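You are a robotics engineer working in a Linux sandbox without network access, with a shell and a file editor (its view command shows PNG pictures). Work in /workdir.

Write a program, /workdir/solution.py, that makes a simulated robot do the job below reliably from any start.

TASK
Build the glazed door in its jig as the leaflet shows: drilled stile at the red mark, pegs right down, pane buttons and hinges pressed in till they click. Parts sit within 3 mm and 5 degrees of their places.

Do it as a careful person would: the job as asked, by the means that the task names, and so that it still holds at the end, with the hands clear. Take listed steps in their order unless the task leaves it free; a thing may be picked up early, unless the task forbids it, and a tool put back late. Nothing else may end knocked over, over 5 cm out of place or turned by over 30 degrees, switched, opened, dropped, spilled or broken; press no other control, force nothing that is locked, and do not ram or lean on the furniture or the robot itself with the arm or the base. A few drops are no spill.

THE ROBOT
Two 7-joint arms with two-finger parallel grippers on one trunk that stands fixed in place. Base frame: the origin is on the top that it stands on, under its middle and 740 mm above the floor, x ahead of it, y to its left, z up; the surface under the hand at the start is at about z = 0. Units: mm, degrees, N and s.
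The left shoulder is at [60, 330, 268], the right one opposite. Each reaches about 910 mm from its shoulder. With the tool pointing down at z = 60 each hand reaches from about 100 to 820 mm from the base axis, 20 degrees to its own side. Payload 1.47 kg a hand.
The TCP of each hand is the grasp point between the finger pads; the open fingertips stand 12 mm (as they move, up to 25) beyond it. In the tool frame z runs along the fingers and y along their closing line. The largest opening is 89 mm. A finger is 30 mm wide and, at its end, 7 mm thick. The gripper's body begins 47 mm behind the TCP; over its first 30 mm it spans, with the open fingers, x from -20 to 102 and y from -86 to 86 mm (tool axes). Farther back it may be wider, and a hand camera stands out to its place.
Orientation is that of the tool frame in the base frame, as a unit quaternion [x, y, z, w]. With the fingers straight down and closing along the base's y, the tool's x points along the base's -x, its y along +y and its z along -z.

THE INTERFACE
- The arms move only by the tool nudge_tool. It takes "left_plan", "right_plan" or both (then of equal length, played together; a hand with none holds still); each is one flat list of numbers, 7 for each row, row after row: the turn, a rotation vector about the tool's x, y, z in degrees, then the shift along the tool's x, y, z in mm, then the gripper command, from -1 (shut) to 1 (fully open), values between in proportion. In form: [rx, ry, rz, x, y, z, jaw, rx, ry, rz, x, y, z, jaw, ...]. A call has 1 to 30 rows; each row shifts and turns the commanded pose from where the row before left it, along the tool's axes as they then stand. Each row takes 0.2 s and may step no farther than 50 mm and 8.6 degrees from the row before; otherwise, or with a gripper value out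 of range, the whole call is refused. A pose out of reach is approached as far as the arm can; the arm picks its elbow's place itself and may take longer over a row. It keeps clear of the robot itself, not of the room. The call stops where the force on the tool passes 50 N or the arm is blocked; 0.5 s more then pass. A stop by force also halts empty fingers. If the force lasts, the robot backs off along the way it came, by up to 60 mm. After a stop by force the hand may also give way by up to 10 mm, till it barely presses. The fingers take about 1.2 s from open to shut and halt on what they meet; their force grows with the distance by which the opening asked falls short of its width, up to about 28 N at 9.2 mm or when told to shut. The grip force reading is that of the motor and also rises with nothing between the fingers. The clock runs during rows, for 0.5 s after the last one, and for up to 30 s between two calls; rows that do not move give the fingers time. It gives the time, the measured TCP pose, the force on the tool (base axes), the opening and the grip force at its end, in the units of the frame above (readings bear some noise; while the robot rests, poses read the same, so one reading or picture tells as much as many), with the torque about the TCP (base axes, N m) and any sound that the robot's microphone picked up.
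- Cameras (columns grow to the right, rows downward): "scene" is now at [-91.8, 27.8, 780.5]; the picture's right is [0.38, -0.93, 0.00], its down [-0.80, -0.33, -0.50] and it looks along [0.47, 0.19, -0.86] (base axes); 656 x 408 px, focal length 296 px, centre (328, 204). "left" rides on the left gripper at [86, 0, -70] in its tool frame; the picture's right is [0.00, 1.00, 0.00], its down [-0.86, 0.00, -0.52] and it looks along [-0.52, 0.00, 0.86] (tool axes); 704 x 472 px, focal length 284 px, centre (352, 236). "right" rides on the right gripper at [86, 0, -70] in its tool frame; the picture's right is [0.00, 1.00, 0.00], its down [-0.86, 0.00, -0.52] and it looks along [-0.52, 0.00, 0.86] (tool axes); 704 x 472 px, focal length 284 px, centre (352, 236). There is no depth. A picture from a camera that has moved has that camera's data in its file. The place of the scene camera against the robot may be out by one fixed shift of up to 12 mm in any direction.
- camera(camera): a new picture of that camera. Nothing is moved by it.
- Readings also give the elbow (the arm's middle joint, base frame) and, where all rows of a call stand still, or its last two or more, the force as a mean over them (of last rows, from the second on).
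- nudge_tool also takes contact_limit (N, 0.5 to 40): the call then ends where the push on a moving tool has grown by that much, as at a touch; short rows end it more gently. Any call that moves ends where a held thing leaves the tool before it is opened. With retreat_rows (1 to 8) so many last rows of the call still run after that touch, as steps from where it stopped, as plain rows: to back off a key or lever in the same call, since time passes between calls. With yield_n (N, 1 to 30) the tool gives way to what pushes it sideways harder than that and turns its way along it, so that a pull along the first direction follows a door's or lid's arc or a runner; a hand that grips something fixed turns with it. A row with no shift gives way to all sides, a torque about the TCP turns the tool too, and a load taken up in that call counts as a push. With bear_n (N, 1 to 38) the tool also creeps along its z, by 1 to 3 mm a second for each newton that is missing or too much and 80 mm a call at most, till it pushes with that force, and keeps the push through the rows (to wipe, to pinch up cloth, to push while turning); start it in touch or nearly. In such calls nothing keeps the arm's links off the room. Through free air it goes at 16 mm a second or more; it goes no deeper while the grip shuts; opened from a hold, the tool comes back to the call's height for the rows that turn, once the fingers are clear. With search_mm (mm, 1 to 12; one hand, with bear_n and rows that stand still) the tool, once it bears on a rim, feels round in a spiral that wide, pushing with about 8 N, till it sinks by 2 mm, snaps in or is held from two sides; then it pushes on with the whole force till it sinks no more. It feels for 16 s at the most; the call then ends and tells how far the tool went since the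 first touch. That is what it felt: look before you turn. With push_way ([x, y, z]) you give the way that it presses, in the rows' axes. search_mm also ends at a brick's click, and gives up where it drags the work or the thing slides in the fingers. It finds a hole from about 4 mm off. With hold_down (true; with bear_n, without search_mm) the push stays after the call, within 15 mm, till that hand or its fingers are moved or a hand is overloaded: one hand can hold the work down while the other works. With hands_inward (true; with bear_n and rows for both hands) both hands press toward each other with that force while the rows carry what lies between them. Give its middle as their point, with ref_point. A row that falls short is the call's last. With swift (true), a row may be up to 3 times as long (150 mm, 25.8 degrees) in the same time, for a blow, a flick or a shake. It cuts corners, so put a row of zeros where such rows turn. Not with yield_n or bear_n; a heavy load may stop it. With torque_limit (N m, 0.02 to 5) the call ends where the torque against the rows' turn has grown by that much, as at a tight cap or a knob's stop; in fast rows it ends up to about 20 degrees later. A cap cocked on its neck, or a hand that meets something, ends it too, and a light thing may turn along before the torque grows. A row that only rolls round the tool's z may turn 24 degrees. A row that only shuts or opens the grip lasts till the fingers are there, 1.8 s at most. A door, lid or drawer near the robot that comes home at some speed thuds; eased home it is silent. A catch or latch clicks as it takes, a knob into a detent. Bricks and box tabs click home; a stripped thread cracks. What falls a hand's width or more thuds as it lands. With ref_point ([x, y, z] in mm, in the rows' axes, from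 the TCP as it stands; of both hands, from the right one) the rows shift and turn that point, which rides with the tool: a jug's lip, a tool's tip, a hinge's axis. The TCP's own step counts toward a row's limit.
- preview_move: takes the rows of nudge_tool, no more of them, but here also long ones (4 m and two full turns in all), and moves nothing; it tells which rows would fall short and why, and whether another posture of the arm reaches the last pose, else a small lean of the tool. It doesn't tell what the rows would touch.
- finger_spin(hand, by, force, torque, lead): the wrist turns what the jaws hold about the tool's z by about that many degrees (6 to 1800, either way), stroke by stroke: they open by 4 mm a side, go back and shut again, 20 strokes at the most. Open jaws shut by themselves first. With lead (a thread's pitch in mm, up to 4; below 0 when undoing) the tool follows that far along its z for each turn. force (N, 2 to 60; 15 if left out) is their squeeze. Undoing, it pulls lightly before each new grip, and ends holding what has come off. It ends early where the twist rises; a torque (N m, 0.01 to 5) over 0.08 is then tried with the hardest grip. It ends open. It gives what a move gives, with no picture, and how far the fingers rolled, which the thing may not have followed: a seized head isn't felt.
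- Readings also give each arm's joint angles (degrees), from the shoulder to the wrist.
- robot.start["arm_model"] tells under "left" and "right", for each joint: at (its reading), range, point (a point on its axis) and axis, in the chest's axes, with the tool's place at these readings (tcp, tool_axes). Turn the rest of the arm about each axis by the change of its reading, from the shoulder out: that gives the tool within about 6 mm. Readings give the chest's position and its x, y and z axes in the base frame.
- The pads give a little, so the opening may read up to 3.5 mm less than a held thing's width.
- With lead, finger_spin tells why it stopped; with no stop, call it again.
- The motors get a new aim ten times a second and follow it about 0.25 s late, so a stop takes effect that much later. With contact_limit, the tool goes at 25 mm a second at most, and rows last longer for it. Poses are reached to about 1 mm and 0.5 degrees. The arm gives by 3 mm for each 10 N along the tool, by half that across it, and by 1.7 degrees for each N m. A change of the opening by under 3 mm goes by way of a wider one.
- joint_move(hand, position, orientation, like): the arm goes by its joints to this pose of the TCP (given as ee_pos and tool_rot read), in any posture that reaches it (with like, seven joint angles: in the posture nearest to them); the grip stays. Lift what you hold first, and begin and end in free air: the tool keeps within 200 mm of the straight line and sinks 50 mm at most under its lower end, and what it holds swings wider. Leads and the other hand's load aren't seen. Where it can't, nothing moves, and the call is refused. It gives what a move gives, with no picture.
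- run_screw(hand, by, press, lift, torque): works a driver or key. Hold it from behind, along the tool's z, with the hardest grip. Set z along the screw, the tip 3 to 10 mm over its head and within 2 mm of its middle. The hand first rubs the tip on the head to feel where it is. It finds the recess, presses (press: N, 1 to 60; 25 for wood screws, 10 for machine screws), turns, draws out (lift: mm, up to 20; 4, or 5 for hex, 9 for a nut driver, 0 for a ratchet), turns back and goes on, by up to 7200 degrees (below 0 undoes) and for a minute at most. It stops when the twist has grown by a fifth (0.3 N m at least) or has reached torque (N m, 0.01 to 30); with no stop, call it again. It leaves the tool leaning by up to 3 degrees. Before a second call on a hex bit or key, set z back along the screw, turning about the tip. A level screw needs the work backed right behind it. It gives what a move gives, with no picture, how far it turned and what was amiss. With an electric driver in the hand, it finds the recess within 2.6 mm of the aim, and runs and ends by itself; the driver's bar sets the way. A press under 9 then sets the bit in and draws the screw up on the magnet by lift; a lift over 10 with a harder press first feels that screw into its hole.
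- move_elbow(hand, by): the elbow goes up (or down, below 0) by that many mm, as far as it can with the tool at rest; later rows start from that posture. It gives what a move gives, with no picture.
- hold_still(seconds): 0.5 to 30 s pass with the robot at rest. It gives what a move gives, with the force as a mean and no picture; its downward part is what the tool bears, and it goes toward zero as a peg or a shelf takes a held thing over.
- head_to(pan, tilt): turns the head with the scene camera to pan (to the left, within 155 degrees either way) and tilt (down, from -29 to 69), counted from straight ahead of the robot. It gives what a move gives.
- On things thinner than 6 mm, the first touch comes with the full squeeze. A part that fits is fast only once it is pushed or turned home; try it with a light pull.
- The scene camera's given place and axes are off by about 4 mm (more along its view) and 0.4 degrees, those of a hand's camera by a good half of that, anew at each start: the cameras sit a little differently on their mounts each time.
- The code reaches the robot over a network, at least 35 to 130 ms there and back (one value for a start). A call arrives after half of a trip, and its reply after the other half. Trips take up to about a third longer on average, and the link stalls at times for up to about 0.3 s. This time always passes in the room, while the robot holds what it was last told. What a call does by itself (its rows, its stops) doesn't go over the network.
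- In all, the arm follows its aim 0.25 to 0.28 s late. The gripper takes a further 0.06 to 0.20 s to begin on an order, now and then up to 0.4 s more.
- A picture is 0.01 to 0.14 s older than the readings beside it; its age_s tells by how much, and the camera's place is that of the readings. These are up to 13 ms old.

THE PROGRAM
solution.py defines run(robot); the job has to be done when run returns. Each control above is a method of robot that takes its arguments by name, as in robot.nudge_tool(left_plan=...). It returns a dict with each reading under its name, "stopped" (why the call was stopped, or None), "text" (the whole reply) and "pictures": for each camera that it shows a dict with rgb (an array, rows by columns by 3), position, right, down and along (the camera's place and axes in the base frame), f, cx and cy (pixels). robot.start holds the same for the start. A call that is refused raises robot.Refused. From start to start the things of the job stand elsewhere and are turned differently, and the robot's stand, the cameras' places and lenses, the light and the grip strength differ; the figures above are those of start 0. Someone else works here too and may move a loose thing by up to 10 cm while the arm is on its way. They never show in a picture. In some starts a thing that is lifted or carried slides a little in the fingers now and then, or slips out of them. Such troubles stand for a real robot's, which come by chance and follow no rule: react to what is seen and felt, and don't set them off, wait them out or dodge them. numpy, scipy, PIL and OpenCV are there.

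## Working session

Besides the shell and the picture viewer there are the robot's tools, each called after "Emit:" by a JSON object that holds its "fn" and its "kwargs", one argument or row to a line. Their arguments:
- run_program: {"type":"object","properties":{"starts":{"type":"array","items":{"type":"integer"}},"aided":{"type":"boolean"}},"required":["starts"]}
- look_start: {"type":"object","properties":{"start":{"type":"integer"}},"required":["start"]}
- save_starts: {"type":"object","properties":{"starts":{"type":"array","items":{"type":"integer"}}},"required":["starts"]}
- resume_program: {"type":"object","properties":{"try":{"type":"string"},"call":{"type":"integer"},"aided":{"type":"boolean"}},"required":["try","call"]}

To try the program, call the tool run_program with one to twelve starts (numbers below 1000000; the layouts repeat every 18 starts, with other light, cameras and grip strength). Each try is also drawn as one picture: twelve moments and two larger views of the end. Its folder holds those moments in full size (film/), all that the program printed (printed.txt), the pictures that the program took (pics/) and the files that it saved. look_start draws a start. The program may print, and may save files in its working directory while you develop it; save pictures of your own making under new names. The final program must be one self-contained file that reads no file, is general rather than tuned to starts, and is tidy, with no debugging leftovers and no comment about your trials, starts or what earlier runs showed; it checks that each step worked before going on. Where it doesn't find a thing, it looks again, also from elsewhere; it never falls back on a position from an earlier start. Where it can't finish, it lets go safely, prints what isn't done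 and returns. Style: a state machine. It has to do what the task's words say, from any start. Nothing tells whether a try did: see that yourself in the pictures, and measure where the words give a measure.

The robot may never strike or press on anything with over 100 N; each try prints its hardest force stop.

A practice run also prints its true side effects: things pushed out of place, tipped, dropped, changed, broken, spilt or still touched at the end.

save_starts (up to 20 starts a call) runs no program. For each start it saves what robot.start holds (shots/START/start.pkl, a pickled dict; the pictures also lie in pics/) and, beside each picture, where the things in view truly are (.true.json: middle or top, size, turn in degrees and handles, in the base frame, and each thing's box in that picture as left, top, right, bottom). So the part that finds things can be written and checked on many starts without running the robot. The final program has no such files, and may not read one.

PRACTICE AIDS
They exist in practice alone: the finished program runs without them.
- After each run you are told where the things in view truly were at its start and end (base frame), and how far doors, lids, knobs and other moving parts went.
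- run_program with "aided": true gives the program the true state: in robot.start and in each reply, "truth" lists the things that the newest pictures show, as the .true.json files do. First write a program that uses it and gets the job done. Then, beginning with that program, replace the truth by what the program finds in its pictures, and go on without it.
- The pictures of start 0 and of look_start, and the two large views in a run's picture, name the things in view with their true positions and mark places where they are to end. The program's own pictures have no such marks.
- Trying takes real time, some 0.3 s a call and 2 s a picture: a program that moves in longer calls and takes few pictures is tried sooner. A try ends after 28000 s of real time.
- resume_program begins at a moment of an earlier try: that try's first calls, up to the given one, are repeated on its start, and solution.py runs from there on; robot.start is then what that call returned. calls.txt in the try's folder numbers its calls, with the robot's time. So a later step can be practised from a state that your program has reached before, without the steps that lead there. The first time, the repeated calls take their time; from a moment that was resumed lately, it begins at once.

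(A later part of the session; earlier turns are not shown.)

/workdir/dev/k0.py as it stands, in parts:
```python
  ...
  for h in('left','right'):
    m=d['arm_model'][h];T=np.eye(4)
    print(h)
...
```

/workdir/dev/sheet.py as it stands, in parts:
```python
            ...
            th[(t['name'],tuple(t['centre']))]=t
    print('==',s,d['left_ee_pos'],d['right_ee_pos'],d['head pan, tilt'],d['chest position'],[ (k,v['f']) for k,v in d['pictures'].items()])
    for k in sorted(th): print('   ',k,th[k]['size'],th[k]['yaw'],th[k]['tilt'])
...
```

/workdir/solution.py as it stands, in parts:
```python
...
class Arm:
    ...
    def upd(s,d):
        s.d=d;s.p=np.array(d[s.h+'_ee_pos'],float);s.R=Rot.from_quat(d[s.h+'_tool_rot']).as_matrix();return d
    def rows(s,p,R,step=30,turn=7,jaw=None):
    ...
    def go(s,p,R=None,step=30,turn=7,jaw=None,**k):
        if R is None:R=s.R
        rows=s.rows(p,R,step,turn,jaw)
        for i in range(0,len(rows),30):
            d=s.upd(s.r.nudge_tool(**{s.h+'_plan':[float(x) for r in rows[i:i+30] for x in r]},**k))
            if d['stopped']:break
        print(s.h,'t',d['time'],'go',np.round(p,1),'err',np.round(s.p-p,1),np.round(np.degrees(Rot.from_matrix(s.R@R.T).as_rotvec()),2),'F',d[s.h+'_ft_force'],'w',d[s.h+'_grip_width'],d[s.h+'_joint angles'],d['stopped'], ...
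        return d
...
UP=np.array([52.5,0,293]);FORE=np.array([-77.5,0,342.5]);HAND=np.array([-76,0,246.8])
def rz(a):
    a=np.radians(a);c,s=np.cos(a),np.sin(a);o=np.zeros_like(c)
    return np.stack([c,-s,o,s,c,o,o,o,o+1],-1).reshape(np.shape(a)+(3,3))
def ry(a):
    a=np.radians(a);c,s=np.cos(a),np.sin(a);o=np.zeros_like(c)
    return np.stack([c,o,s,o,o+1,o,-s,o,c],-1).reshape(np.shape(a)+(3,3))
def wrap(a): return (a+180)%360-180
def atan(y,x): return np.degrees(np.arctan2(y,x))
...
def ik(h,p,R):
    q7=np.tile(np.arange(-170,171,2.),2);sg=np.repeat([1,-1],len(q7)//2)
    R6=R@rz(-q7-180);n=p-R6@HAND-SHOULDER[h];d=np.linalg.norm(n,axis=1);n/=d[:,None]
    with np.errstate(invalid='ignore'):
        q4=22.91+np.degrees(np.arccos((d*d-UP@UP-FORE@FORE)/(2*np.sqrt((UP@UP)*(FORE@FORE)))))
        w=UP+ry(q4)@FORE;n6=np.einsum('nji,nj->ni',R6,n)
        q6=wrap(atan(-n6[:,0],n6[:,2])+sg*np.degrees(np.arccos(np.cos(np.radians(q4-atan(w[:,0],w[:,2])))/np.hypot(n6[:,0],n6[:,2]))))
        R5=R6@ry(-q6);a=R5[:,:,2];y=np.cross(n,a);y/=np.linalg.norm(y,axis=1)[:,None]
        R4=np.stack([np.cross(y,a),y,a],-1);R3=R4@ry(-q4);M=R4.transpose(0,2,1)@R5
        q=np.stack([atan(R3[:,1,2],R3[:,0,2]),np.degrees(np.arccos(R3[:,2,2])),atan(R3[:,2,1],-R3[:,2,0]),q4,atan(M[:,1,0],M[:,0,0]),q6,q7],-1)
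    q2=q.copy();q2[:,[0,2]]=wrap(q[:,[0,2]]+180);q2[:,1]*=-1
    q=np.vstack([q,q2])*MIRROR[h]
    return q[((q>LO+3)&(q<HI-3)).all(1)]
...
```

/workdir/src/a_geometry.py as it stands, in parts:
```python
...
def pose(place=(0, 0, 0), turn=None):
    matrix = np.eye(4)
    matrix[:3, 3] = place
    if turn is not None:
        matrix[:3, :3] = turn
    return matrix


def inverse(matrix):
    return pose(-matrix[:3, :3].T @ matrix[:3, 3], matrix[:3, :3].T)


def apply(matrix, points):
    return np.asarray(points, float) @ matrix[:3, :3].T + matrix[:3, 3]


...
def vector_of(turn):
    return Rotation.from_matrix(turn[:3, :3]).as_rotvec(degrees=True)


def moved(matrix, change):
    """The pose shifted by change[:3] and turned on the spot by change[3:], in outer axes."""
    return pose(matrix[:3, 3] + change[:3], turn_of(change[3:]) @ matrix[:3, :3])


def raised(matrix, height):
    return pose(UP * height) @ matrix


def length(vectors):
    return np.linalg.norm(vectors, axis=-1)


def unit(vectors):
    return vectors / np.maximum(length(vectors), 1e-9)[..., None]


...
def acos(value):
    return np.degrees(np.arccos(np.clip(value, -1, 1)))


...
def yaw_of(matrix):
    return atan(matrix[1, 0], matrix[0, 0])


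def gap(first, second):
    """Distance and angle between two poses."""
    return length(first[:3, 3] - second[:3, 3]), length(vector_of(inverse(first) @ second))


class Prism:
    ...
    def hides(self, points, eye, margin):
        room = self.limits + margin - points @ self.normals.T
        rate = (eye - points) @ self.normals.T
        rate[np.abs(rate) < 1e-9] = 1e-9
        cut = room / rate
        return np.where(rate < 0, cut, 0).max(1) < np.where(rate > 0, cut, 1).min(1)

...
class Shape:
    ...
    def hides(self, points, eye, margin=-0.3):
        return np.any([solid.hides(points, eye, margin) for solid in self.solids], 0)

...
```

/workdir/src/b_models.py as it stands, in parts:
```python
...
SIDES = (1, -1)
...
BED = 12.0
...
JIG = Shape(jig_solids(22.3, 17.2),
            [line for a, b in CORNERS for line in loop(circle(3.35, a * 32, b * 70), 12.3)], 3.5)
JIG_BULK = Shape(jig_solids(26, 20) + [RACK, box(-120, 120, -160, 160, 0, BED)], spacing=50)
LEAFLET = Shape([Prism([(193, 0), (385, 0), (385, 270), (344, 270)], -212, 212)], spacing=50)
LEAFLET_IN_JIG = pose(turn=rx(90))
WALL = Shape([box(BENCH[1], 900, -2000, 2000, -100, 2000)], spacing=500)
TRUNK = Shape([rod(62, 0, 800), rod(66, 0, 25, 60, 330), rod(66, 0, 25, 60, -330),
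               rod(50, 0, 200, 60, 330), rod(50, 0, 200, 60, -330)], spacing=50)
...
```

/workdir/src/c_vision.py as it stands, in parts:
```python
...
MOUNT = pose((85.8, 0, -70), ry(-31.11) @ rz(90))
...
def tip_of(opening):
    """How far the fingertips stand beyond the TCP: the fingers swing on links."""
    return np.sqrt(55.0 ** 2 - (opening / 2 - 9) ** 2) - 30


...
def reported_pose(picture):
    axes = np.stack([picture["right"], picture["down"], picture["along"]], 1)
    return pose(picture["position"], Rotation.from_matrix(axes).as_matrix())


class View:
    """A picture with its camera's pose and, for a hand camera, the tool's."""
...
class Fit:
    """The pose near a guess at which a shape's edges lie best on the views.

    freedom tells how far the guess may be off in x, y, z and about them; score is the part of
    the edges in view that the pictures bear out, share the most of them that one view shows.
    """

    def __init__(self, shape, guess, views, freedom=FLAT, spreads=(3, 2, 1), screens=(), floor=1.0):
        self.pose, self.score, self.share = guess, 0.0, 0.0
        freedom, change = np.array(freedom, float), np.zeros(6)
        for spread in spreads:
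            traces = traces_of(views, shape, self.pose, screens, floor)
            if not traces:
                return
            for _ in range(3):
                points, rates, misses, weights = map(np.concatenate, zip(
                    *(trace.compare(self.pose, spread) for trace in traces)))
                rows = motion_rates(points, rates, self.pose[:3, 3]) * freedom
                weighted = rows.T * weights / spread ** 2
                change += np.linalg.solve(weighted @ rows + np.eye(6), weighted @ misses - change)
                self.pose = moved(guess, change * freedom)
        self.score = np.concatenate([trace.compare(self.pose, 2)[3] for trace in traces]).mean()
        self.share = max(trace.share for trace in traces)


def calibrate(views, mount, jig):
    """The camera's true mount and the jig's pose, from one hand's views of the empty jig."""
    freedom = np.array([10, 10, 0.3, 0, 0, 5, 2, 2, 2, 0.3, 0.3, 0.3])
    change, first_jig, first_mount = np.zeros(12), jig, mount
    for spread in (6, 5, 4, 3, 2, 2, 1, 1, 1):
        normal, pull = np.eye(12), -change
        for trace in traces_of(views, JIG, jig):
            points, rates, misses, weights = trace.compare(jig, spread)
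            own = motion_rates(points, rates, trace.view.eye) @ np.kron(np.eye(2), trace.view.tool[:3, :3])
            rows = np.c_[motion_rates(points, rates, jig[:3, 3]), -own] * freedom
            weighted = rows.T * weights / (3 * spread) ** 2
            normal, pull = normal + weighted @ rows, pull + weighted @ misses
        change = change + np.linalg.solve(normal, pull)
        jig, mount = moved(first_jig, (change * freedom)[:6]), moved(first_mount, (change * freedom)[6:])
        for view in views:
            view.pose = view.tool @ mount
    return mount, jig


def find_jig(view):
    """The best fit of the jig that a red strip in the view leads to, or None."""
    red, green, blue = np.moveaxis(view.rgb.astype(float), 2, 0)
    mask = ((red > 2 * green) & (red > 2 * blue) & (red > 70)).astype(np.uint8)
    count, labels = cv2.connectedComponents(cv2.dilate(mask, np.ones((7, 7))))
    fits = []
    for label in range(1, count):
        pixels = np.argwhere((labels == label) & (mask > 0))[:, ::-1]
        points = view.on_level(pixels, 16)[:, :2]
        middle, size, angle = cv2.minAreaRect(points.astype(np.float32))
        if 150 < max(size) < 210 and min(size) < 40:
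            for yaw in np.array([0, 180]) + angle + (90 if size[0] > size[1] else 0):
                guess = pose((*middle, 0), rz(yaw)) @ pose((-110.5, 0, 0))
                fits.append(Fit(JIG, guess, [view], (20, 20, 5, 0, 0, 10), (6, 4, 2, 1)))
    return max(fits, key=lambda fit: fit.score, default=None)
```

View /workdir/view/v.png

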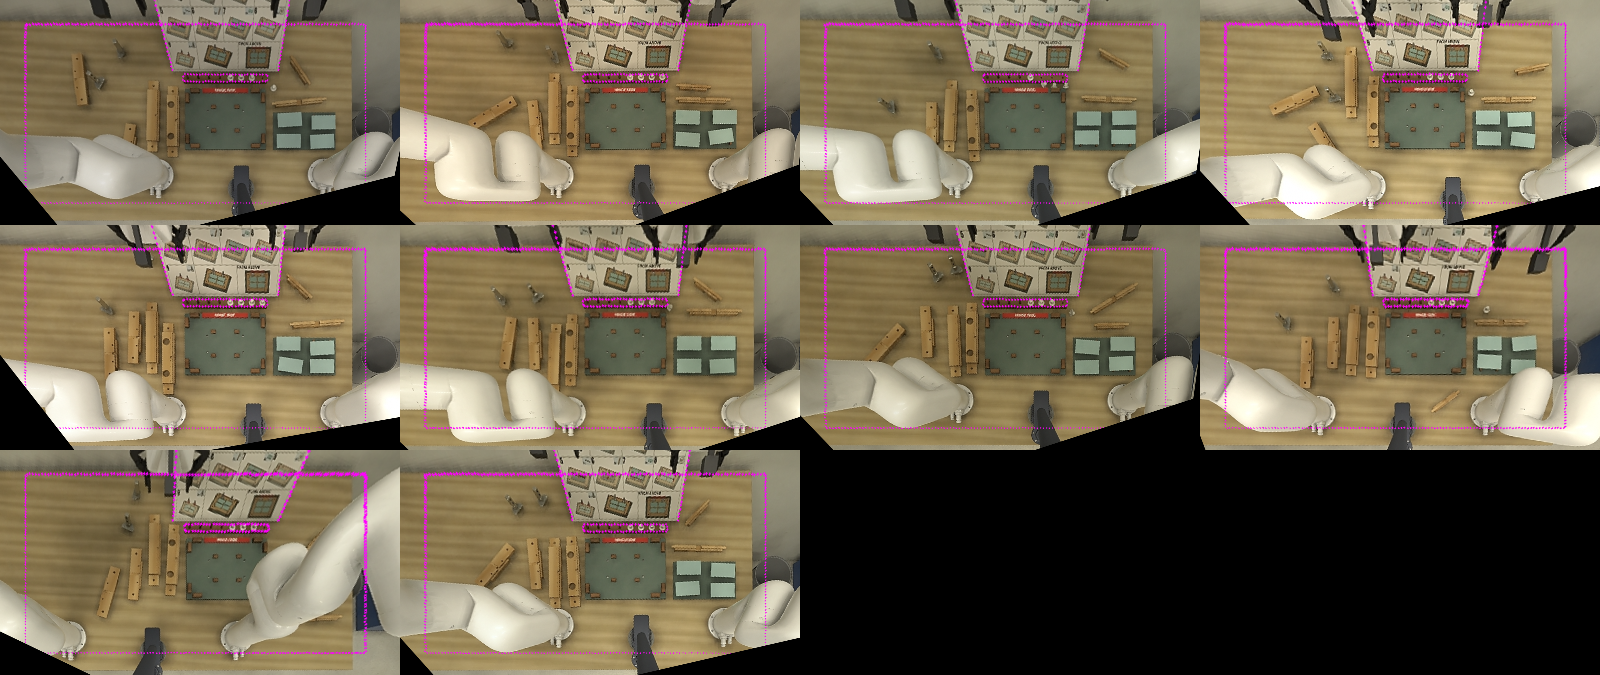

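```bash
cd /workdir; df -h . | tail -1; sed -i 's/^BENCH = .*/BENCH = (-360.0, 385.0, -505.0, 800.0)/' src/b_models.py
python3 - <<'E'
s=open('src/c_vision.py').read()
s=s.replace("((red > 2 * green) & (red > 2 * blue) & (red > 70))","((red > 1.7 * green) & (green < 1.4 * blue + 8) & (red > 70))")
s=s.replace("return max(fits, key=lambda fit: fit.score, default=None)","fits = [fit for fit in fits if fit.share > 0.3 and fit.score > 0.4]\n    return max(fits, key=lambda fit: fit.score, default=None)")
open('src/c_vision.py','w').write(s)
E
cat > src/e_arms.py <<'E'
from c_vision import *
# --------------------------------------------------------------------------- the arms

UPPER_ARM = np.array([52.5, 0, 293])
FOREARM = np.array([-77.5, 0, 342.5])
WRIST = np.array([-76, 0, 246.8])
WIDE = 89.0


class Trouble(Exception):
    """A step didn't go as planned."""


def finger_points(opening):
    """Points on the lower part of the fingers, in the tool frame."""
    tip, pad = tip_of(opening), opening / 2
    section = [(0, 0), (3.5, 0), (7, 0), (0, 8), (7, 8), (0, 17), (14, 17), (0, 30), (14, 30), (22, 43)]
    return np.array([(x, b * (pad + out), tip - back)
                     for x in np.linspace(-15, 15, 7) for b in SIDES for out, back in section])


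def hand_balls(opening):
    """Balls (x, y, z, radius) round the finger links, the hand and its camera, in the tool frame."""
    balls = [(0, 0, z, 46) for z in (-150, -200, -250)] + [(50, 0, -95, 28)]
    for b in SIDES:
        balls += [(0, b * (opening / 2 + 10), tip_of(opening) - 54, 18),
                  (0, b * (opening / 2 + 24), -62, 22), (0, b * 18, -95, 42), (85, b * 22, -76, 27)]
    return np.array(balls, float)


class Arm:
    """One arm: its kinematics, its hand and its camera."""

    def __init__(self, robot, side):
        self.robot, self.side = robot, side
        model = robot.start["arm_model"][side]
        self.shoulder = np.array(robot.start["chest position"]) + model["point"][0]
        self.limits = np.array(model["range"]).T
        self.mirror = np.array([-1, 1, -1, 1, -1, 1, -1.0]) if side == "left" else np.ones(7)
        self.mount, self.offsets, self.asked = MOUNT, [], WIDE
        self.note(robot.start)
        self.aim = self.pose

    # ----- kinematics

    def forward(self, joints):
        """Tool poses, elbows and wrists for rows of joint angles."""
        q = (np.atleast_2d(joints) * self.mirror).T
        upper = rz(q[0]) @ ry(q[1]) @ rz(q[2])
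        lower = upper @ ry(q[3])
        last = lower @ rz(q[4]) @ ry(q[5])
        elbows = self.shoulder + upper @ UPPER_ARM
        wrists = elbows + lower @ FOREARM
        tools = np.tile(np.eye(4), (len(elbows), 1, 1))
        tools[:, :3, :3], tools[:, :3, 3] = last @ rz(q[6] + 180), wrists + last @ WRIST
        return tools, elbows, wrists

    def solutions(self, tool):
        """Joint angles that reach a tool pose, for many settings of the last joint."""
        q7 = np.tile(np.arange(-168, 169, 3.0), 2)
        branch = np.repeat(SIDES, len(q7) // 2)
        last = tool[:3, :3] @ rz(-q7 - 180)
        out = tool[:3, 3] - last @ WRIST - self.shoulder
        spans, out = length(out), unit(out)
        a, b = length(UPPER_ARM), length(FOREARM)
        bend = (spans ** 2 - a * a - b * b) / (2 * a * b)
        q4 = atan(UPPER_ARM[0], UPPER_ARM[2]) - atan(FOREARM[0], FOREARM[2]) + acos(bend)
        whole, seen = UPPER_ARM + ry(q4) @ FOREARM, np.einsum("nji,nj->ni", last, out)
        swing = np.cos(np.radians(q4 - atan(whole[:, 0], whole[:, 2]))) / length(seen[:, ::2])
        q6 = wrap(atan(-seen[:, 0], seen[:, 2]) + branch * acos(swing))
        fifth = last @ ry(-q6)
        hinge = unit(np.cross(out, fifth[:, :, 2]))
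        lower = np.stack([np.cross(hinge, fifth[:, :, 2]), hinge, fifth[:, :, 2]], -1)
        upper, twist = lower @ ry(-q4), lower.transpose(0, 2, 1) @ fifth
        q = np.c_[atan(upper[:, 1, 2], upper[:, 0, 2]), acos(upper[:, 2, 2]),
                  atan(upper[:, 2, 1], -upper[:, 2, 0]), q4, atan(twist[:, 1, 0], twist[:, 0, 0]), q6, q7]
        q = q[(bend < 0.975) & (np.abs(swing) < 1)]
        other = wrap(q * (1, -1, 1, 1, 1, 1, 1) + (180, 0, 180, 0, 0, 0, 0))
        q = np.vstack([q, other]) * self.mirror
        return q[((q > self.limits[0] + 3) & (q < self.limits[1] - 3)).all(1)]

    def strain(self, joints):
        """How awkward postures are: elbow out to the side, or a joint near its limit."""
        room = np.minimum(joints - self.limits[0], self.limits[1] - joints)
        return ((joints / (250, np.inf, 70, np.inf, 110, np.inf, 400)) ** 2).sum(-1) \
            + 0.5 * np.exp(-(room - 3) / 6).sum(-1) + np.exp(-(joints[..., 3] - 35) / 8)

    def balls(self, joints, opening):
        """Middles and radii of balls that fill the arm and the hand, for rows of joint angles."""
        tools, elbows, wrists = self.forward(joints)
        hand = hand_balls(opening)
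        links = [(self.shoulder + elbows) / 2, elbows]
        links += [elbows + part * (wrists - elbows) for part in (0.25, 0.5, 0.75, 1)]
        middles = np.concatenate([np.stack(links, 1), carried(tools, hand[:, :3])], 1)
        return middles, np.r_[70, 85, 70, 55, 55, 62, hand[:, 3]]

    # ----- calls to the robot

    def note(self, reply):
        def reading(name):
            return np.array(reply[f"{self.side}_{name}"], float)

        self.pose = pose(reading("ee_pos"), Rotation.from_quat(reading("tool_rot")).as_matrix())
        self.joints, self.force = reading("joint angles"), reading("ft_force")
        self.opening = float(reading("grip_width"))
        self.stopped, self.text = reply["stopped"], reply["text"]

    def swing(self, joints, tool):
        """Go by the joints to a tool pose."""
        self.note(self.robot.joint_move(
            hand=self.side, position=tool[:3, 3].tolist(), like=joints.tolist(),
            orientation=Rotation.from_matrix(tool[:3, :3]).as_quat().tolist()))
        self.aim = self.pose if self.stopped else tool

    def play(self, rows, **options):
        jaw = 2 * self.asked / WIDE - 1
        plan = [float(value) for row in rows for value in (*row, jaw)]
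        self.note(self.robot.nudge_tool(**{f"{self.side}_plan": plan}, **options))

    def slide(self, *targets, pace=15.0, rest=0, **options):
        """Go in straight lines through tool poses, pace mm a row. True unless stopped."""
        rows, here = [], self.aim
        for target in targets:
            start, (distance, angle) = here, gap(here, target)
            change = np.r_[target[:3, 3] - start[:3, 3], vector_of(target @ inverse(start))]
            count = int(max(distance / pace, angle / 6)) + 1
            for k in range(1, count + 1):
                there = moved(start, change * k / count)
                step, here = inverse(here) @ there, there
                rows.append(np.r_[vector_of(step), step[:3, 3]])
        rows += [np.zeros(6)] * rest
        for first in range(0, len(rows), 30):
            self.play(rows[first:first + 30], **options)
            if self.stopped:
                break
        self.aim = self.pose if self.stopped else here
        return not self.stopped

    def grip(self, opening):
        self.asked = float(np.clip(opening, 0, WIDE))
        self.play([np.zeros(6)])

    def view_of(self, picture):
        """The camera's given place is steadier than the tool's, but shifted against it."""
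        tool = reported_pose(picture) @ inverse(MOUNT)
        self.offsets.append(self.pose[:3, 3] - tool[:3, 3])
        return View(picture, pose(self.offset) @ tool, self.mount, self.opening)

    @property
    def offset(self):
        return np.median(self.offsets, 0)

    def look(self):
        return self.view_of(self.robot.camera(camera=self.side)["pictures"][self.side])


def carried(tools, points):
    """Points of the tool frame, at each of several tool poses."""
    return points @ tools[:, :3, :3].transpose(0, 2, 1) + tools[:, None, :3, 3]


def pointing(yaw, lean=0.0):
    """The tool's turn with the fingers down, leaning toward yaw, and the camera behind them."""
    return rz(yaw) @ ry(180 - lean)


class Space:
    """The free room for one arm among things (shape, pose) and the other arm."""

    def __init__(self, arm, things, other=None):
        self.arm = arm
        self.things = [(shape, inverse(place)) for shape, place in things]
        self.other = other and other.balls(other.joints, other.opening)

    def distances(self, points, limit=110.0):
        """How far each point is from the nearest thing or the table, up to the limit."""
        flat = points.reshape(-1, 3)
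        least = np.minimum(flat[:, 2], limit)
        for shape, into in self.things:
            local = apply(into, flat)
            near = np.flatnonzero(length(local) < shape.reach + limit)
            if len(near):
                least[near] = np.minimum(least[near], shape.distance(local[near]))
        if self.other:
            middles, radii = self.other
            least = np.minimum(least, (length(flat[:, None] - middles) - radii).min(1))
        return least.reshape(points.shape[:-1])

    def arm_room(self, joints, opening):
        middles, radii = self.arm.balls(joints, opening)
        return (self.distances(middles[:, 1:]) - radii[1:]).min(1)

    def posture(self, tool, opening, near=None, pull=1 / 400):
        """The easiest clear joint angles for a tool pose and their cost, or None."""
        joints = self.arm.solutions(tool)
        if not len(joints):
            return None
        away = np.abs(joints - (self.arm.joints if near is None else near))
        costs = self.arm.strain(joints) + away.max(1) * pull
        order = np.argsort(costs)[:24]
        room = self.arm_room(joints[order], opening)
        costs = np.where(room > 3, costs[order] + 0.5 * np.exp(-np.maximum(room, 0) / 10), np.inf)
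        return (joints[order[costs.argmin()]], costs.min()) if costs.min() < np.inf else None

    def passable(self, start, end, load):
        count = int(np.abs((end - start) * (1, 1, 1, 1, 0.7, 0.7, 0.4)).max() / 1.5) + 4
        joints = np.linspace(start, end, count)
        tools = self.arm.forward(joints)[0]
        places = tools[:, :3, 3]
        if length(places - np.linspace(places[0], places[-1], count)).max() > 170 \
                or places[:, 2].min() < min(places[0, 2], places[-1, 2]) - 40:
            return False
        points = np.vstack([finger_points(self.arm.opening)[::3], load])
        return all(room.min() > min(12, room[0] - 1, room[-1] - 1) for room in (
            self.arm_room(joints, self.arm.opening), self.distances(carried(tools, points), 20).min(1)))

    def routes(self, end, load):
        """Lists of postures that lead to the end posture without touching anything."""
        arm, start = self.arm, self.arm.joints

        def above(joints, height):
            tool = arm.forward(joints)[0][0]
            found = self.posture(raised(tool, max(height - tool[2, 3], 0)), arm.opening, joints, 1 / 20)
            return found[0] if found and height > tool[2, 3] + 10 else joints

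        def folded(joints, part):
            return joints + part * ((0, -35, 0, 125, 0, 85, 0) - joints * (0, 1, 1, 1, 1, 1, 0))

        def ways():
            yield []
            for height in (130, 180, 260, 380):
                yield [above((start + end) / 2, height)]
                first, second = above(start, height), above(end, height)
                yield from ([first], [second], [first, second])
            for part in (0.5, 1.0):
                first, middle, second = (folded(q, part) for q in (start, (start + end) / 2, end))
                yield from ([middle], [first], [second], [first, second], [first, middle, second])

        for way in ways():
            way = [q for q in way if q is not start and q is not end] + [end]
            if all(self.passable(a, b, load) for a, b in zip([start] + way, way)):
                yield way

E
cat > src/f_cell.py <<'E'
from e_arms import *
# --------------------------------------------------------------------------- both arms at the bench

NO_LOAD = np.zeros((0, 3))


class Cell:
    """The two arms, the jig and the parts found so far; moves the arms among them."""

    def __init__(self, robot):
        self.robot = robot
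        self.arms = [Arm(robot, "left"), Arm(robot, "right")]
        self.jig, self.parts, self.parked = None, [], set()

    def other(self, arm):
        return self.arms[arm is self.arms[0]]

    def fixtures(self):
        return [(JIG_BULK, self.jig), (LEAFLET, self.jig @ LEAFLET_IN_JIG), (WALL, self.jig), (TRUNK, pose())]

    def things(self, without=None):
        return self.fixtures() + [(part.kind.shape, part.pose) for part in self.parts if part is not without]

    def travel(self, arm, joints, tool=None, part=None, load=NO_LOAD):
        """Bring an arm, with the part that it carries, into a posture. False if there is no way."""
        tool = arm.forward(joints)[0][0] if tool is None else tool
        for refusals in range(4):
            routes = Space(arm, self.things(part), self.other(arm)).routes(joints, load)
            way = next(itertools.islice(routes, refusals, None), None)
            if way is None:
                break
            try:
                for posture in way:
                    arm.swing(posture, tool if posture is way[-1] else arm.forward(posture)[0][0])
                    if arm.stopped:
                        raise Trouble(f"the {arm.side} arm was stopped on its way: {arm.stopped}")
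                return True
            except self.robot.Refused:
                continue
        return False

    def park(self, arm):
        """Fold an arm away to its own side."""
        if arm in self.parked:
            return
        space = Space(arm, self.things(), self.other(arm))
        for heading in (-75, -100, -125, -150, -50):
            joints = np.array([heading, -40, 0, 140, 0, 80, 0]) * arm.mirror
            joints[6] = np.clip(arm.joints[6], -120, 120)
            if space.arm_room(joints, arm.opening)[0] > 25 and self.travel(arm, joints):
                self.parked.add(arm)
                return

    def take_turn(self, arm):
        self.park(self.other(arm))
        self.parked.discard(arm)

    def viewpoints(self, arm, target, distance, yaws):
        """Postures, cheapest first, from which the hand camera has the target above the fingers."""
        space, found = Space(arm, self.things()), []
        sight = apply(MOUNT, distance * unit(np.array([0, -0.25, 1])))
        for yaw in yaws:
            for lean in (-15, 0, 15, 30):
                turn = pointing(yaw, lean)
                posture = space.posture(pose(target - turn @ sight, turn), WIDE)
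                if posture:
                    eye = (arm.forward(posture[0])[0][0] @ MOUNT)[:3, 3]
                    hidden = any(shape.hides(apply(inverse(place), [target + 20 * UP]), apply(inverse(place), eye))
                                 for shape, place in self.fixtures()[1:])
                    if not hidden:
                        found.append((posture[1] + (lean + 15) / 40, posture[0]))
        return sorted(found, key=lambda entry: entry[0])

    def aim_camera(self, target, distance, arms=None, yaws=range(0, 360, 30)):
        """Point one of the hand cameras at the target; gives that arm, or None."""
        choices = [(cost + 0.6 * (arm in self.parked), arm, joints) for arm in arms or self.arms
                   for cost, joints in self.viewpoints(arm, target, distance, yaws)[:3]]
        for _, arm, joints in sorted(choices, key=lambda choice: choice[0]):
            self.take_turn(arm)
            if self.travel(arm, joints):
                return arm
        return None

    def look_at(self, target, distance, arms=None, yaws=range(0, 360, 30)):
        arm = self.aim_camera(target, distance, arms, yaws)
        return arm and arm.look()

    def calibrate(self, arm, first):
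        """Find how the arm's camera really sits, from pictures of the jig from all sides."""
        pictures = []
        for yaw, distance in ((0, 250), (90, 190), (180, 250), (270, 190), (45, 320), (315, 320)):
            away = self.jig[:3, 3] - arm.shoulder
            yaws = atan(away[1], away[0]) + arm.mirror[0] * (yaw + np.array([25, 45, 65]))
            if len(pictures) < 4 and self.aim_camera(apply(self.jig, (0, 0, BED)), distance, [arm], yaws):
                pictures.append(self.robot.camera(camera=arm.side)["pictures"][arm.side])
                arm.view_of(pictures[-1])
        pictures.append(self.robot.start["pictures"][arm.side])
        views = [View(picture, pose(arm.offset) @ reported_pose(picture) @ inverse(MOUNT))
                 for picture in pictures]
        arm.mount, jig = calibrate(views, MOUNT, self.jig, first)
        if first:
            self.jig = pose((*jig[:2, 3], 0), jig[:3, :3])
        return views

E
python3 - <<'E'
s=open('/workdir/src/c_vision.py').read()
s=s.replace("def calibrate(views, mount, jig):","def calibrate(views, mount, jig, jig_is_rough):")
s=s.replace("freedom = np.array([10, 10, 0.3, 0, 0, 5, 2, 2, 2, 0.3, 0.3, 0.3])","freedom = np.r_[(10, 10, 0.2, 0, 0, 5) if jig_is_rough else (0.3, 0.3, 0.2, 0, 0, 0.1),\n                    (2, 2, 2, 0.3, 0.3, 0.3)]")
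open('/workdir/src/c_vision.py','w').write(s)
E
cat > dev/build.py <<'E'
import glob,re,sys
# build.py [devfile ...]  -> /workdir/solution.py
out=''
for f in sorted(glob.glob('/workdir/src/[a-z]_*.py')):
    t=re.sub(r'^from [a-z]_\w+ import \*\n','',open(f).read(),flags=re.M).strip('\n')
    out+=t+'\n\n\n'
for f in sys.argv[1:]: out+=open('/workdir/dev/'+f).read()+'\n'
open('/workdir/solution.py','w').write(out.rstrip('\n')+'\n')
compile(out,'solution.py','exec')
E
cat > dev/hook.py <<'E'
import pickle as _pk, time as _tm
np.set_printoptions(suppress=True,precision=2,linewidth=220)
_T0=_tm.time();_NV=[0];_NC=[0];_LOG=open('log.txt','w')
def log(*a): print(*a,file=_LOG,flush=True)
def P(T): return f'{np.round(T[:3,3],1)} r{np.round(vector_of(T),1)}'
_look=Arm.look
def _look2(self):
    v=_look(self);v.n=_NV[0]-1
    with open('views.pkl','ab') as f:_pk.dump(dict(n=v.n,tool=v.tool,mount=self.mount,opening=self.opening,side=self.side),f)
    return v
Arm.look=_look2
class Spy:
    def __init__(s,r): s.r=r;s.start=r.start;s.Refused=r.Refused;s.truth=r.start.get('truth')
    def __getattr__(s,n):
        if n.startswith('_'): raise AttributeError(n)
        def f(**k):
            try: d=getattr(s.r,n)(**k)
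            except s.Refused as e: _NC[0]+=1;log(f'  #{_NC[0]} REFUSED',n,str(e)[:200]);raise
            _NC[0]+=1;s.truth=d.get('truth')
            if n=='camera': log(f'  #{_NC[0]} pic {_NV[0]} {k["camera"]}');_NV[0]+=1;return d
            h=k.get('hand') or ('left' if 'left_plan' in k else 'right')
            if h+'_ee_pos' not in d: log(f'  #{_NC[0]}',n,d['text'][:200]);return d
            ex=[l for l in d['text'].split('\n') if not l.startswith(('left_','right_','time','chest','head')) and 'joints allow' not in l]
            o={a:b for a,b in k.items() if a not in('hand','position','orientation','like','left_plan','right_plan')}
            log(f'  #{_NC[0]} t{d["time"]} r{_tm.time()-_T0:.0f} {n[:5]} {h[0]}',d[h+'_ee_pos'],'F',d[h+'_ft_force'],'w',d[h+'_grip_width'],np.round(d[h+'_joint angles']).astype(int) if n=='joint_move' else '',o or '',' | '.join(ex)[:330])
            return d
        return f
E
cat > dev/x1.py <<'E'
def run(robot):
    robot=Spy(robot);c=Cell(robot)
    fits=[find_jig(a.view_of(robot.start['pictures'][a.side])) for a in c.arms]
    c.jig=max([f for f in fits if f],key=lambda f:f.score*f.share).pose;c.jig[2,3]=0
    arms=sorted(c.arms,key=lambda a:length(a.shoulder-c.jig[:3,3]))
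    for i,a in enumerate(arms):
        vs=c.calibrate(a,i==0)
        print(a.side,len(vs),'jig',c.jig[:3,3],yaw_of(c.jig),'mount',(a.mount-MOUNT)[:3,3],vector_of(a.mount@inverse(MOUNT)),a.offset)
        for v in vs:
            f=Fit(JIG,c.jig,[v],(5,5,5,0,0,5),(2,1));print('   ',f.pose[:3,3]-c.jig[:3,3],'%.2f %.2f'%(yaw_of(f.pose)-yaw_of(c.jig),f.score))
        for x,y in [(-150,-330),(180,-350),(-200,0),(-150,380),(180,420),(30,620)]:
            t=apply(c.jig,(x,y,0))
            if min(c.arms,key=lambda b:abs(length((b.shoulder-t)[:2])-300)) is a:
                v=c.look_at(t,380,[a]);print('survey',x,y,v and v.eye)
        if a.side=='right': c.look_at(apply(c.jig,(150,-110,10)),230,[a])
    _pk.dump((c.jig,[a.mount for a in c.arms],[a.offset for a in c.arms]),open('cal.pkl','wb'))
    if robot.truth is None: return
    a=arms[0];c.take_turn(a);T=c.jig@pose((-10,0,90),pointing(-90))
    c.travel(a,Space(a,c.things()).posture(T,89)[0],T)
    def ms(tag):
        v=a.look();f=Fit(JIG,c.jig,[v],(5,5,5,0,0,5),(2,1));true=c.jig@inverse(f.pose)@v.tool
        print(tag,'vis',true[:3,3]-a.aim[:3,3],'%.2f'%vector_of(true@inverse(a.aim))[2],'cam',v.tool[:3,3]-a.aim[:3,3],vector_of(v.tool@inverse(a.aim)),'ee',a.pose[:3,3]-a.aim[:3,3],a.joints[[0,2,6]])
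    ms('jm')
    for d,k in [((0,0,-30,0,0,0),{}),((0,0,0,0,0,0),{}),((0,0,-3,0,0,0),{}),((.3,0,-2,0,0,0),{}),((0,.3,2,0,0,.15),{}),((0,0,-2,0,0,.15),{}),((0,0,10,0,0,0),dict(pace=2)),((0,0,-10,0,0,0),dict(pace=4,rest=2)),((0,0,10,0,0,0),dict(rest=2)),((0,0,-10,0,0,0),dict(pace=2,contact_limit=5)),((0,0,10,0,0,0),dict(pace=.5)),((.6,0,0,0,0,0),{}),((.6,0,0,0,0,0),{}),((0,1.2,0,0,0,0),{}),((0,-1.5,0,0,0,0),{}),((0,0,0,0,0,.7),{}),((0,0,5,0,0,0),{}),((0,0,-5,0,0,0),{})]:
        a.slide(moved(a.aim,np.array(d,float)),**k);ms(str(d)+str(k))
    for d in[(.3,0,0,0,0,0),(0,.3,0,0,0,0),(0,0,-2,0,0,0)]:
        a.swing(a.joints,moved(a.aim,np.array(d,float)));ms('jm'+str(d))
    for w in(89,66,54,44,20,8,0):
        a.slide(c.jig@pose((0,0,45),pointing(-90)));a.grip(w)
        a.slide(raised(a.aim,BED+tip_of(w)+3-45));a.slide(raised(a.aim,-8),pace=.6,contact_limit=2,rest=2)
        z=a.pose[2,3];F=a.force[2];a.note(robot.hold_still(seconds=1))
        print('touch',a.opening,'%.2f'%tip_of(a.opening),z-BED,F,a.look().tool[2,3]-BED,a.force,a.stopped)
    a.slide(raised(a.aim,100))
    for p in[(200,0,30),(0,0,30),(0,0,45)]:
        try: a.swing(a.joints,c.jig@pose(p,pointing(-90)));print(p,a.stopped,a.pose[:3,3])
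        except robot.Refused as e: print(p,e)
E
python3 dev/build.py hook.py x1.py
```

```text
/dev/vda        252G  1.5G   80G   2% /
```

Emit:
{"fn": "run_program", "kwargs": {
  "starts": [0],
  "aided": true
}}

```text
start 0: the program ran to its end; ended at 123 s after 129 calls; force stops 1, the hardest at 50 N; side effects: none; picture: runs/005_start0/film.png
truly, at the start (base frame, mm): drilled hinge stile middle [296.0, 327.0, 9.0], turned -177.0 degrees; plain stile middle [363.0, 404.0, 9.0], turned 0.0 degrees; door rail middle [133.0, 468.0, 9.0], turned -180.0 degrees; door rail middle [222.0, 564.0, 9.0], turned 7.0 degrees; long glazing bar middle [505.0, -135.0, 9.0], turned -178.0 degrees; short glazing bar middle [593.0, -226.0, 9.0], turned 7.0 degrees; corner peg middle [490.0, 257.0, 21.0], turned -90.0 degrees; frosted pane middle [244.0, -144.0, 16.0], turned -94.0 degrees; corner peg middle [490.0, 215.0, 21.0], turned -90.0 degrees; frosted pane middle [241.0, -271.0, 16.0], turned -90.0 degrees; corner peg middle [490.0, 173.0, 21.0], turned -90.0 degrees; frosted pane middle [323.0, -132.0, 16.0], turned -92.0 degrees; corner peg middle [490.0, 131.0, 21.0], turned -90.0 degrees; frosted pane middle [317.0, -264.0, 16.0], turned -87.0 degrees; pane button middle [490.0, 89.0, 17.0], turned -90.0 degrees; pane button middle [467.0, 48.0, 10.0], turned 4.0 degrees
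truly, at the end (base frame, mm): drilled hinge stile middle [296.0, 327.0, 9.0], turned -177.0 degrees; plain stile middle [363.0, 404.0, 9.0], turned 0.0 degrees; door rail middle [133.0, 468.0, 9.0], turned -180.0 degrees; door rail middle [222.0, 564.0, 9.0], turned 7.0 degrees; long glazing bar middle [505.0, -135.0, 9.0], turned -178.0 degrees; short glazing bar middle [593.0, -226.0, 9.0], turned 7.0 degrees; frosted pane middle [244.0, -144.0, 16.0], turned -94.0 degrees; frosted pane middle [241.0, -271.0, 16.0], turned -90.0 degrees; frosted pane middle [323.0, -132.0, 16.0], turned -92.0 degrees; frosted pane middle [317.0, -264.0, 16.0], turned -87.0 degrees; pane button middle [467.0, 78.0, 11.0], turned -104.0 degrees; pane button middle [467.0, 48.0, 10.0], turned 4.0 degrees; pane button middle [467.0, 3.0, 10.0], turned -109.0 degrees; pane button middle [490.0, -37.0, 17.0], turned -90.0 degrees; cup hinge middle [415.0, 501.0, 31.0], turned 17.0 degrees; cup hinge middle [525.0, 537.0, 31.0], turned -170.0 degrees
vis [-0.25  0.52  0.02] 0.06 cam [-0.04  0.57 -0.02] [-0.12  0.16  0.06] ee [-0.04  0.87 -0.2 ] [ 30.5   9.8 128.6]
(0, 0, -10, 0, 0, 0){'pace': 2, 'contact_limit': 5} vis [0.12 0.34 0.52] 0.07 cam [0.24 0.74 0.46] [-0.1   0.18  0.06] ee [0.06 0.37 0.5 ] [ 30.4   9.9 129. ]
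(0, 0, 10, 0, 0, 0){'pace': 0.5} vis [0.17 0.31 1.16] 0.06 cam [0.28 0.56 1.11] [-0.12  0.15  0.06] ee [0.36 0.57 1.3 ] [ 30.4   9.9 128.6]
(0.6, 0, 0, 0, 0, 0){} vis [-0.46  0.33  1.06] 0.05 cam [-0.33  0.57  1.1 ] [-0.11  0.16  0.06] ee [-0.24  0.57  1.2 ] [ 30.4   9.9 128.6]
(0.6, 0, 0, 0, 0, 0){} vis [ 0.33 -0.14  1.02] 0.07 cam [ 0.56 -0.12  1.18] [-0.1   0.17  0.05] ee [0.56 0.07 0.7 ] [ 30.4   9.8 128.6]
(0, 1.2, 0, 0, 0, 0){} vis [-0.01 -0.39  1.  ] 0.07 cam [ 0.21 -0.23  1.09] [-0.12  0.17  0.09] ee [ 0.26 -0.23  0.7 ] [ 30.3   9.8 128.5]
(0, -1.5, 0, 0, 0, 0){} vis [0.27 0.12 0.96] 0.03 cam [0.35 0.38 0.99] [-0.11  0.17  0.05] ee [0.16 0.37 1.  ] [ 30.4   9.9 128.6]
(0, 0, 0, 0, 0, 0.7){} vis [0.32 0.18 0.93] -0.16 cam [0.26 0.48 0.97] [-0.11  0.18 -0.17] ee [0.16 0.37 0.9 ] [ 30.3   9.9 129. ]
(0, 0, 5, 0, 0, 0){} vis [0.06 0.34 0.75] -0.15 cam [0.24 0.56 0.79] [-0.13  0.15 -0.13] ee [0.06 0.47 0.6 ] [ 30.3   9.9 128.9]
(0, 0, -5, 0, 0, 0){} vis [0.19 0.34 0.74] -0.17 cam [0.24 0.31 0.7 ] [-0.09  0.2  -0.16] ee [0.36 0.47 0.6 ] [ 30.2  10.  129. ]
jm(0.3, 0, 0, 0, 0, 0) vis [-0.12  0.35  0.79] -0.16 cam [-0.02  0.38  0.8 ] [-0.11  0.18 -0.14] ee [-0.04  0.47  0.7 ] [ 30.2  10.  129. ]
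jm(0, 0.3, 0, 0, 0, 0) vis [-0.11  0.04  0.78] -0.15 cam [-0.01 -0.02  0.77] [-0.11  0.18 -0.14] ee [0.06 0.17 0.7 ] [ 30.2  10.  129. ]
jm(0, 0, -2, 0, 0, 0) vis [-0.06 -0.03  0.06] -0.15 cam [ 0.07 -0.12  0.03] [-0.11  0.17 -0.15] ee [ 0.06  0.07 -0.2 ] [ 30.2  10.  129.1]
touch 88.9 12.05 12.3 1.3 12.192310049427121 [-0.3 -0.3  1.5] None
touch 66.1 19.46 19.9 0.6 19.7224563525413 [0.3 0.2 0.3] None
touch 54.0 21.97 22.5 -0.1 22.568887702138923 [-1.1  0.9  0. ] None
touch 44.1 23.43 23.700000000000003 -0.5 23.72723365778357 [ 0.5 -1.   0.7] None
touch 19.7 24.99 25.5 0.6 25.289998355641544 [-0.2 -0.3  0.1] None
touch 7.9 24.77 24.9 0.9 25.088408479840012 [ 0.2 -0.8  0.8] None
touch 0.0 24.26 24.5 -0.1 24.399870064394136 [ 0.9 -0.6  0.7] None
(200, 0, 30) None [530.4 111.1  30.2]
(0, 0, 30) stopped (left hand): the force on the tool passed its limit at 50 N (the readings are from after the stop); the commanded pose is now the measured one [509.5 107.2  35.9]
(0, 0, 45) None [329.7 110.6  45.3]
```

```bash
cd /workdir; cat runs/005_start0/printed.txt | cut -c1-250; grep -c . runs/005_start0/log.txt; grep REFUSED runs/005_start0/log.txt; tail -4 runs/005_start0/log.txt;tail -1 runs/005_start0/calls.txt
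```

```text
left 5 jig [329.74 110.45   0.  ] 0.08509469201805045 mount [ 0.71  0.87 -2.04] [0.07 0.05 0.03] [ 1.01  0.25 -0.55]
    [ 0.58 -0.24 -0.17] -0.06 0.77
    [-0.33  0.26 -0.03] -0.13 0.77
    [ 0.09 -0.09  0.01] 0.01 0.77
    [-0.07  0.02 -0.08] 0.03 0.84
    [ 0.1  -0.11 -0.15] -0.03 0.65
survey -200 0 [117.08 104.24 381.47]
survey -150 380 [191.38 496.09 381.45]
survey 180 420 [522.18 537.74 381.97]
survey 30 620 [366.64 741.55 382.15]
right 5 jig [329.74 110.45   0.  ] 0.08509469201805045 mount [ 1.92  0.1  -1.49] [-0.03  0.12 -0.16] [0.05 0.41 0.21]
    [-0.03 -0.22 -0.11] -0.02 0.78
    [ 0.05 -0.42 -0.12] -0.01 0.84
    [-0.07 -0.39 -0.09] -0.08 0.77
    [ 0.01 -0.39  0.06] -0.09 0.85
    [-0.33 -0.03 -0.29] -0.16 0.61
survey -150 -330 [ 172.98 -207.56  381.81]
survey 180 -350 [ 517.57 -224.83  381.64]
jm vis [-0.52  0.26 -0.48] -0.18 cam [-0.02  0.22 -0.4 ] [-0.12  0.17 -0.14] ee [-0.34  0.17 -0.6 ] [ 31.3   9.2 127.7]
(0, 0, -30, 0, 0, 0){} vis [ 0.06  0.58 -0.  ] -0.16 cam [0.53 0.61 0.14] [-0.09  0.19 -0.16] ee [0.36 0.77 0.2 ] [ 30.7   9.6 128.4]
(0, 0, 0, 0, 0, 0){} vis [0.19 0.49 0.23] -0.14 cam [0.44 0.62 0.3 ] [-0.12  0.15 -0.15] ee [0.36 0.67 0.4 ] [ 30.7   9.6 128.4]
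(0, 0, -3, 0, 0, 0){} vis [ 0.36  0.39 -0.15] -0.13 cam [ 0.6   0.72 -0.07] [-0.08  0.17 -0.14] ee [ 0.56  0.37 -0.3 ] [ 30.7   9.6 128.5]
(0.3, 0, -2, 0, 0, 0){} vis [ 0.11  0.34 -0.17] -0.15 cam [ 0.15  0.62 -0.11] [-0.12  0.16 -0.14] ee [ 0.36  0.47 -0.1 ] [ 30.6   9.6 128.6]
(0, 0.3, 2, 0, 0, 0.15){} vis [-0.13  0.22 -0.21] 0.20 cam [ 0.15  0.27 -0.03] [-0.11  0.15  0.2 ] ee [ 0.06  0.17 -0.4 ] [ 30.6   9.7 129. ]
(0, 0, -2, 0, 0, 0.15){} vis [ 0.2   0.   -0.21] 0.07 cam [ 0.43  0.12 -0.1 ] [-0.12  0.15  0.05] ee [ 0.16  0.17 -0.4 ] [ 30.6   9.7 129.1]
(0, 0, 10, 0, 0, 0){'pace': 2} vis [-0.13  0.14 -0.09] 0.07 cam [-0.07  0.27 -0.12] [-0.12  0.18  0.06] ee [-0.04  0.27  0.  ] [ 30.7   9.7 128.7]
(0, 0, -10, 0, 0, 0){'pace': 4, 'rest': 2} vis [0.31 0.01 0.35] 0.06 cam [0.43 0.04 0.27] [-0.1   0.17  0.04] ee [0.46 0.17 0.4 ] [ 30.5   9.8 129. ]
(0, 0, 10, 0, 0, 0){'rest': 2} vis [-0.25  0.52  0.02] 0.06 cam [-0.04  0.57 -0.02] [-0.12  0.16  0.06] ee [-0.04  0.87 -0.2 ] [ 30.5   9.8 128.6]
(0, 0, -10, 0, 0, 0){'pace': 2, 'contact_limit': 5} vis [0.12 0.34 0.52] 0.07 cam [0.24 0.74 0.46] [-0.1   0.18  0.06] ee [0.06 0.37 0.5 ] [ 30.4   9.9 129. ]
(0, 0, 10, 0, 0, 0){'pace': 0.5} vis [0.17 0.31 1.16] 0.06 cam [0.28 0.56 1.11] [-0.12  0.15  0.06] ee [0.36 0.57 1.3 ] [ 30.4   9.9 128.6]
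(0.6, 0, 0, 0, 0, 0){} vis [-0.46  0.33  1.06] 0.05 cam [-0.33  0.57  1.1 ] [-0.11  0.16  0.06] ee [-0.24  0.57  1.2 ] [ 30.4   9.9 128.6]
(0.6, 0, 0, 0, 0, 0){} vis [ 0.33 -0.14  1.02] 0.07 cam [ 0.56 -0.12  1.18] [-0.1   0.17  0.05] ee [0.56 0.07 0.7 ] [ 30.4   9.8 128.6]
(0, 1.2, 0, 0, 0, 0){} vis [-0.01 -0.39  1.  ] 0.07 cam [ 0.21 -0.23  1.09] [-0.12  0.17  0.09] ee [ 0.26 -0.23  0.7 ] [ 30.3   9.8 128.5]
(0, -1.5, 0, 0, 0, 0){} vis [0.27 0.12 0.96] 0.03 cam [0.35 0.38 0.99] [-0.11  0.17  0.05] ee [0.16 0.37 1.  ] [ 30.4   9.9 128.6]
(0, 0, 0, 0, 0, 0.7){} vis [0.32 0.18 0.93] -0.16 cam [0.26 0.48 0.97] [-0.11  0.18 -0.17] ee [0.16 0.37 0.9 ] [ 30.3   9.9 129. ]
(0, 0, 5, 0, 0, 0){} vis [0.06 0.34 0.75] -0.15 cam [0.24 0.56 0.79] [-0.13  0.15 -0.13] ee [0.06 0.47 0.6 ] [ 30.3   9.9 128.9]
(0, 0, -5, 0, 0, 0){} vis [0.19 0.34 0.74] -0.17 cam [0.24 0.31 0.7 ] [-0.09  0.2  -0.16] ee [0.36 0.47 0.6 ] [ 30.2  10.  129. ]
jm(0.3, 0, 0, 0, 0, 0) vis [-0.12  0.35  0.79] -0.16 cam [-0.02  0.38  0.8 ] [-0.11  0.18 -0.14] ee [-0.04  0.47  0.7 ] [ 30.2  10.  129. ]
jm(0, 0.3, 0, 0, 0, 0) vis [-0.11  0.04  0.78] -0.15 cam [-0.01 -0.02  0.77] [-0.11  0.18 -0.14] ee [0.06 0.17 0.7 ] [ 30.2  10.  129. ]
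jm(0, 0, -2, 0, 0, 0) vis [-0.06 -0.03  0.06] -0.15 cam [ 0.07 -0.12  0.03] [-0.11  0.17 -0.15] ee [ 0.06  0.07 -0.2 ] [ 30.2  10.  129.1]
touch 88.9 12.05 12.3 1.3 12.192310049427121 [-0.3 -0.3  1.5] None
touch 66.1 19.46 19.9 0.6 19.7224563525413 [0.3 0.2 0.3] None
touch 54.0 21.97 22.5 -0.1 22.568887702138923 [-1.1  0.9  0. ] None
touch 44.1 23.43 23.700000000000003 -0.5 23.72723365778357 [ 0.5 -1.   0.7] None
touch 19.7 24.99 25.5 0.6 25.289998355641544 [-0.2 -0.3  0.1] None
touch 7.9 24.77 24.9 0.9 25.088408479840012 [ 0.2 -0.8  0.8] None
touch 0.0 24.26 24.5 -0.1 24.399870064394136 [ 0.9 -0.6  0.7] None
(200, 0, 30) None [530.4 111.1  30.2]
(0, 0, 30) stopped (left hand): the force on the tool passed its limit at 50 N (the readings are from after the stop); the commanded pose is now the measured one [509.5 107.2  35.9]
(0, 0, 45) None [329.7 110.6  45.3]
129
  #1 REFUSED joint_move it found no way there; nothing moved
  #3 REFUSED joint_move it found no way there; nothing moved
  #4 REFUSED joint_move it found no way there; nothing moved
  #5 REFUSED joint_move it found no way there; nothing moved
  #6 REFUSED joint_move it found no way there; nothing moved
  #7 REFUSED joint_move it found no way there; nothing moved
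  #8 REFUSED joint_move it found no way there; nothing moved
  #9 REFUSED joint_move it found no way there; nothing moved
  #126 t118.3 r97 nudge l [330.0, 110.2, 136.2] F [-0.6, -0.2, 0.2] w 0.0   
  #127 t119.9 r98 joint l [530.4, 111.1, 30.2] F [-0.9, -0.4, -0.6] w 0.0 [ 27  26  -2 117   1  36 114]  
  #128 t121.0 r99 joint l [509.5, 107.2, 35.9] F [2.1, -0.5, -0.3] w 0.0 [ 29  22  -3 124   1  31 117]  stops so far: 1, the hardest at 50 N | stopped (left hand): the force on the tool passed its limit at 50 N (the readings are from after the stop); the commanded pose is now the measured one
  #129 t122.5 r100 joint l [329.7, 110.6, 45.3] F [-0.2, -0.2, 0.0] w 0.0 [ 37  -1   2 154   0  27 129]  stops so far: 1, the hardest at 50 N
121 122.5 s joint_move
```

```bash
cd /workdir; head -36 runs/005_start0/log.txt | grep -v pic | cut -c1-150
```

```text
  #1 REFUSED joint_move it found no way there; nothing moved
  #2 t3.8 r2 joint l [368.2, 152.3, 280.9] F [0.1, -0.3, -1.2] w 88.9 [ 52 -24 -12 131 -17  75  -6]  
  #3 REFUSED joint_move it found no way there; nothing moved
  #4 REFUSED joint_move it found no way there; nothing moved
  #5 REFUSED joint_move it found no way there; nothing moved
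  #6 REFUSED joint_move it found no way there; nothing moved
  #7 REFUSED joint_move it found no way there; nothing moved
  #8 REFUSED joint_move it found no way there; nothing moved
  #9 REFUSED joint_move it found no way there; nothing moved
  #10 t7.2 r5 joint l [327.7, 98.2, 181.0] F [0.8, 0.3, -0.6] w 88.9 [ 31 -19  10 144   4  55 114]  
  #12 t8.5 r7 joint l [278.3, 85.1, 111.7] F [0.0, 1.3, 0.9] w 88.9 [ 45 -18  11 157 -18  40  95]  
  #14 t11.9 r10 joint l [306.0, 159.7, 171.9] F [-0.5, -0.2, -0.3] w 88.9 [ 34 -42  -4 166   8  44 -39]  
  #16 t14.9 r12 joint l [387.9, 115.3, 112.3] F [0.3, 0.1, 0.2] w 88.9 [  12    4   18  131    9   58 -150]  
  #18 t17.2 r14 joint l [173.9, 136.0, 289.8] F [-0.3, -0.2, 0.3] w 88.9 [  48  -50   -3  147   12   87 -104]  
  #20 t20.0 r17 joint l [134.9, 464.6, 289.5] F [-0.6, 0.2, 0.6] w 88.9 [-40 -88 -14 159 -10  94 -15]  
  #22 t22.2 r19 joint l [465.8, 505.9, 290.5] F [-0.5, 1.1, -0.5] w 88.9 [-22 -18  -1 130  -3  54   9]  
  #24 t24.2 r20 joint l [333.3, 685.9, 290.1] F [0.3, 0.2, -0.3] w 88.9 [-42 -17  -9 128  -6  54  12]  
  #26 t30.3 r24 joint r [298.9, 156.9, 171.8] F [1.0, 0.3, -0.5] w 88.7 [ 72  23  -4  95 -11  71 129]  
  #28 t31.9 r25 joint r [272.3, 116.8, 112.4] F [0.1, -0.2, 0.6] w 88.7 [ 64  12   5 124 -24  43  93]  
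  #30 t35.2 r28 joint r [322.7, 55.2, 172.1] F [-0.5, -0.1, 0.4] w 88.7 [ 61  -5  -8 136  12  36 -39]  
  #32 t37.8 r29 joint r [386.7, 104.2, 112.1] F [0.9, -0.3, -0.2] w 88.7 [  40   28   10   99    9   62 -129]  
  #34 t40.8 r32 joint r [206.0, -264.0, 289.8] F [0.0, 0.5, 0.1] w 88.7 [   9  -63   -4  151   11   97 -111]  
  #36 t43.4 r35 joint r [485.0, -282.2, 290.2] F [-0.1, -0.1, 0.1] w 88.7 [  0 -16   0 126  15  63 -66]  
```

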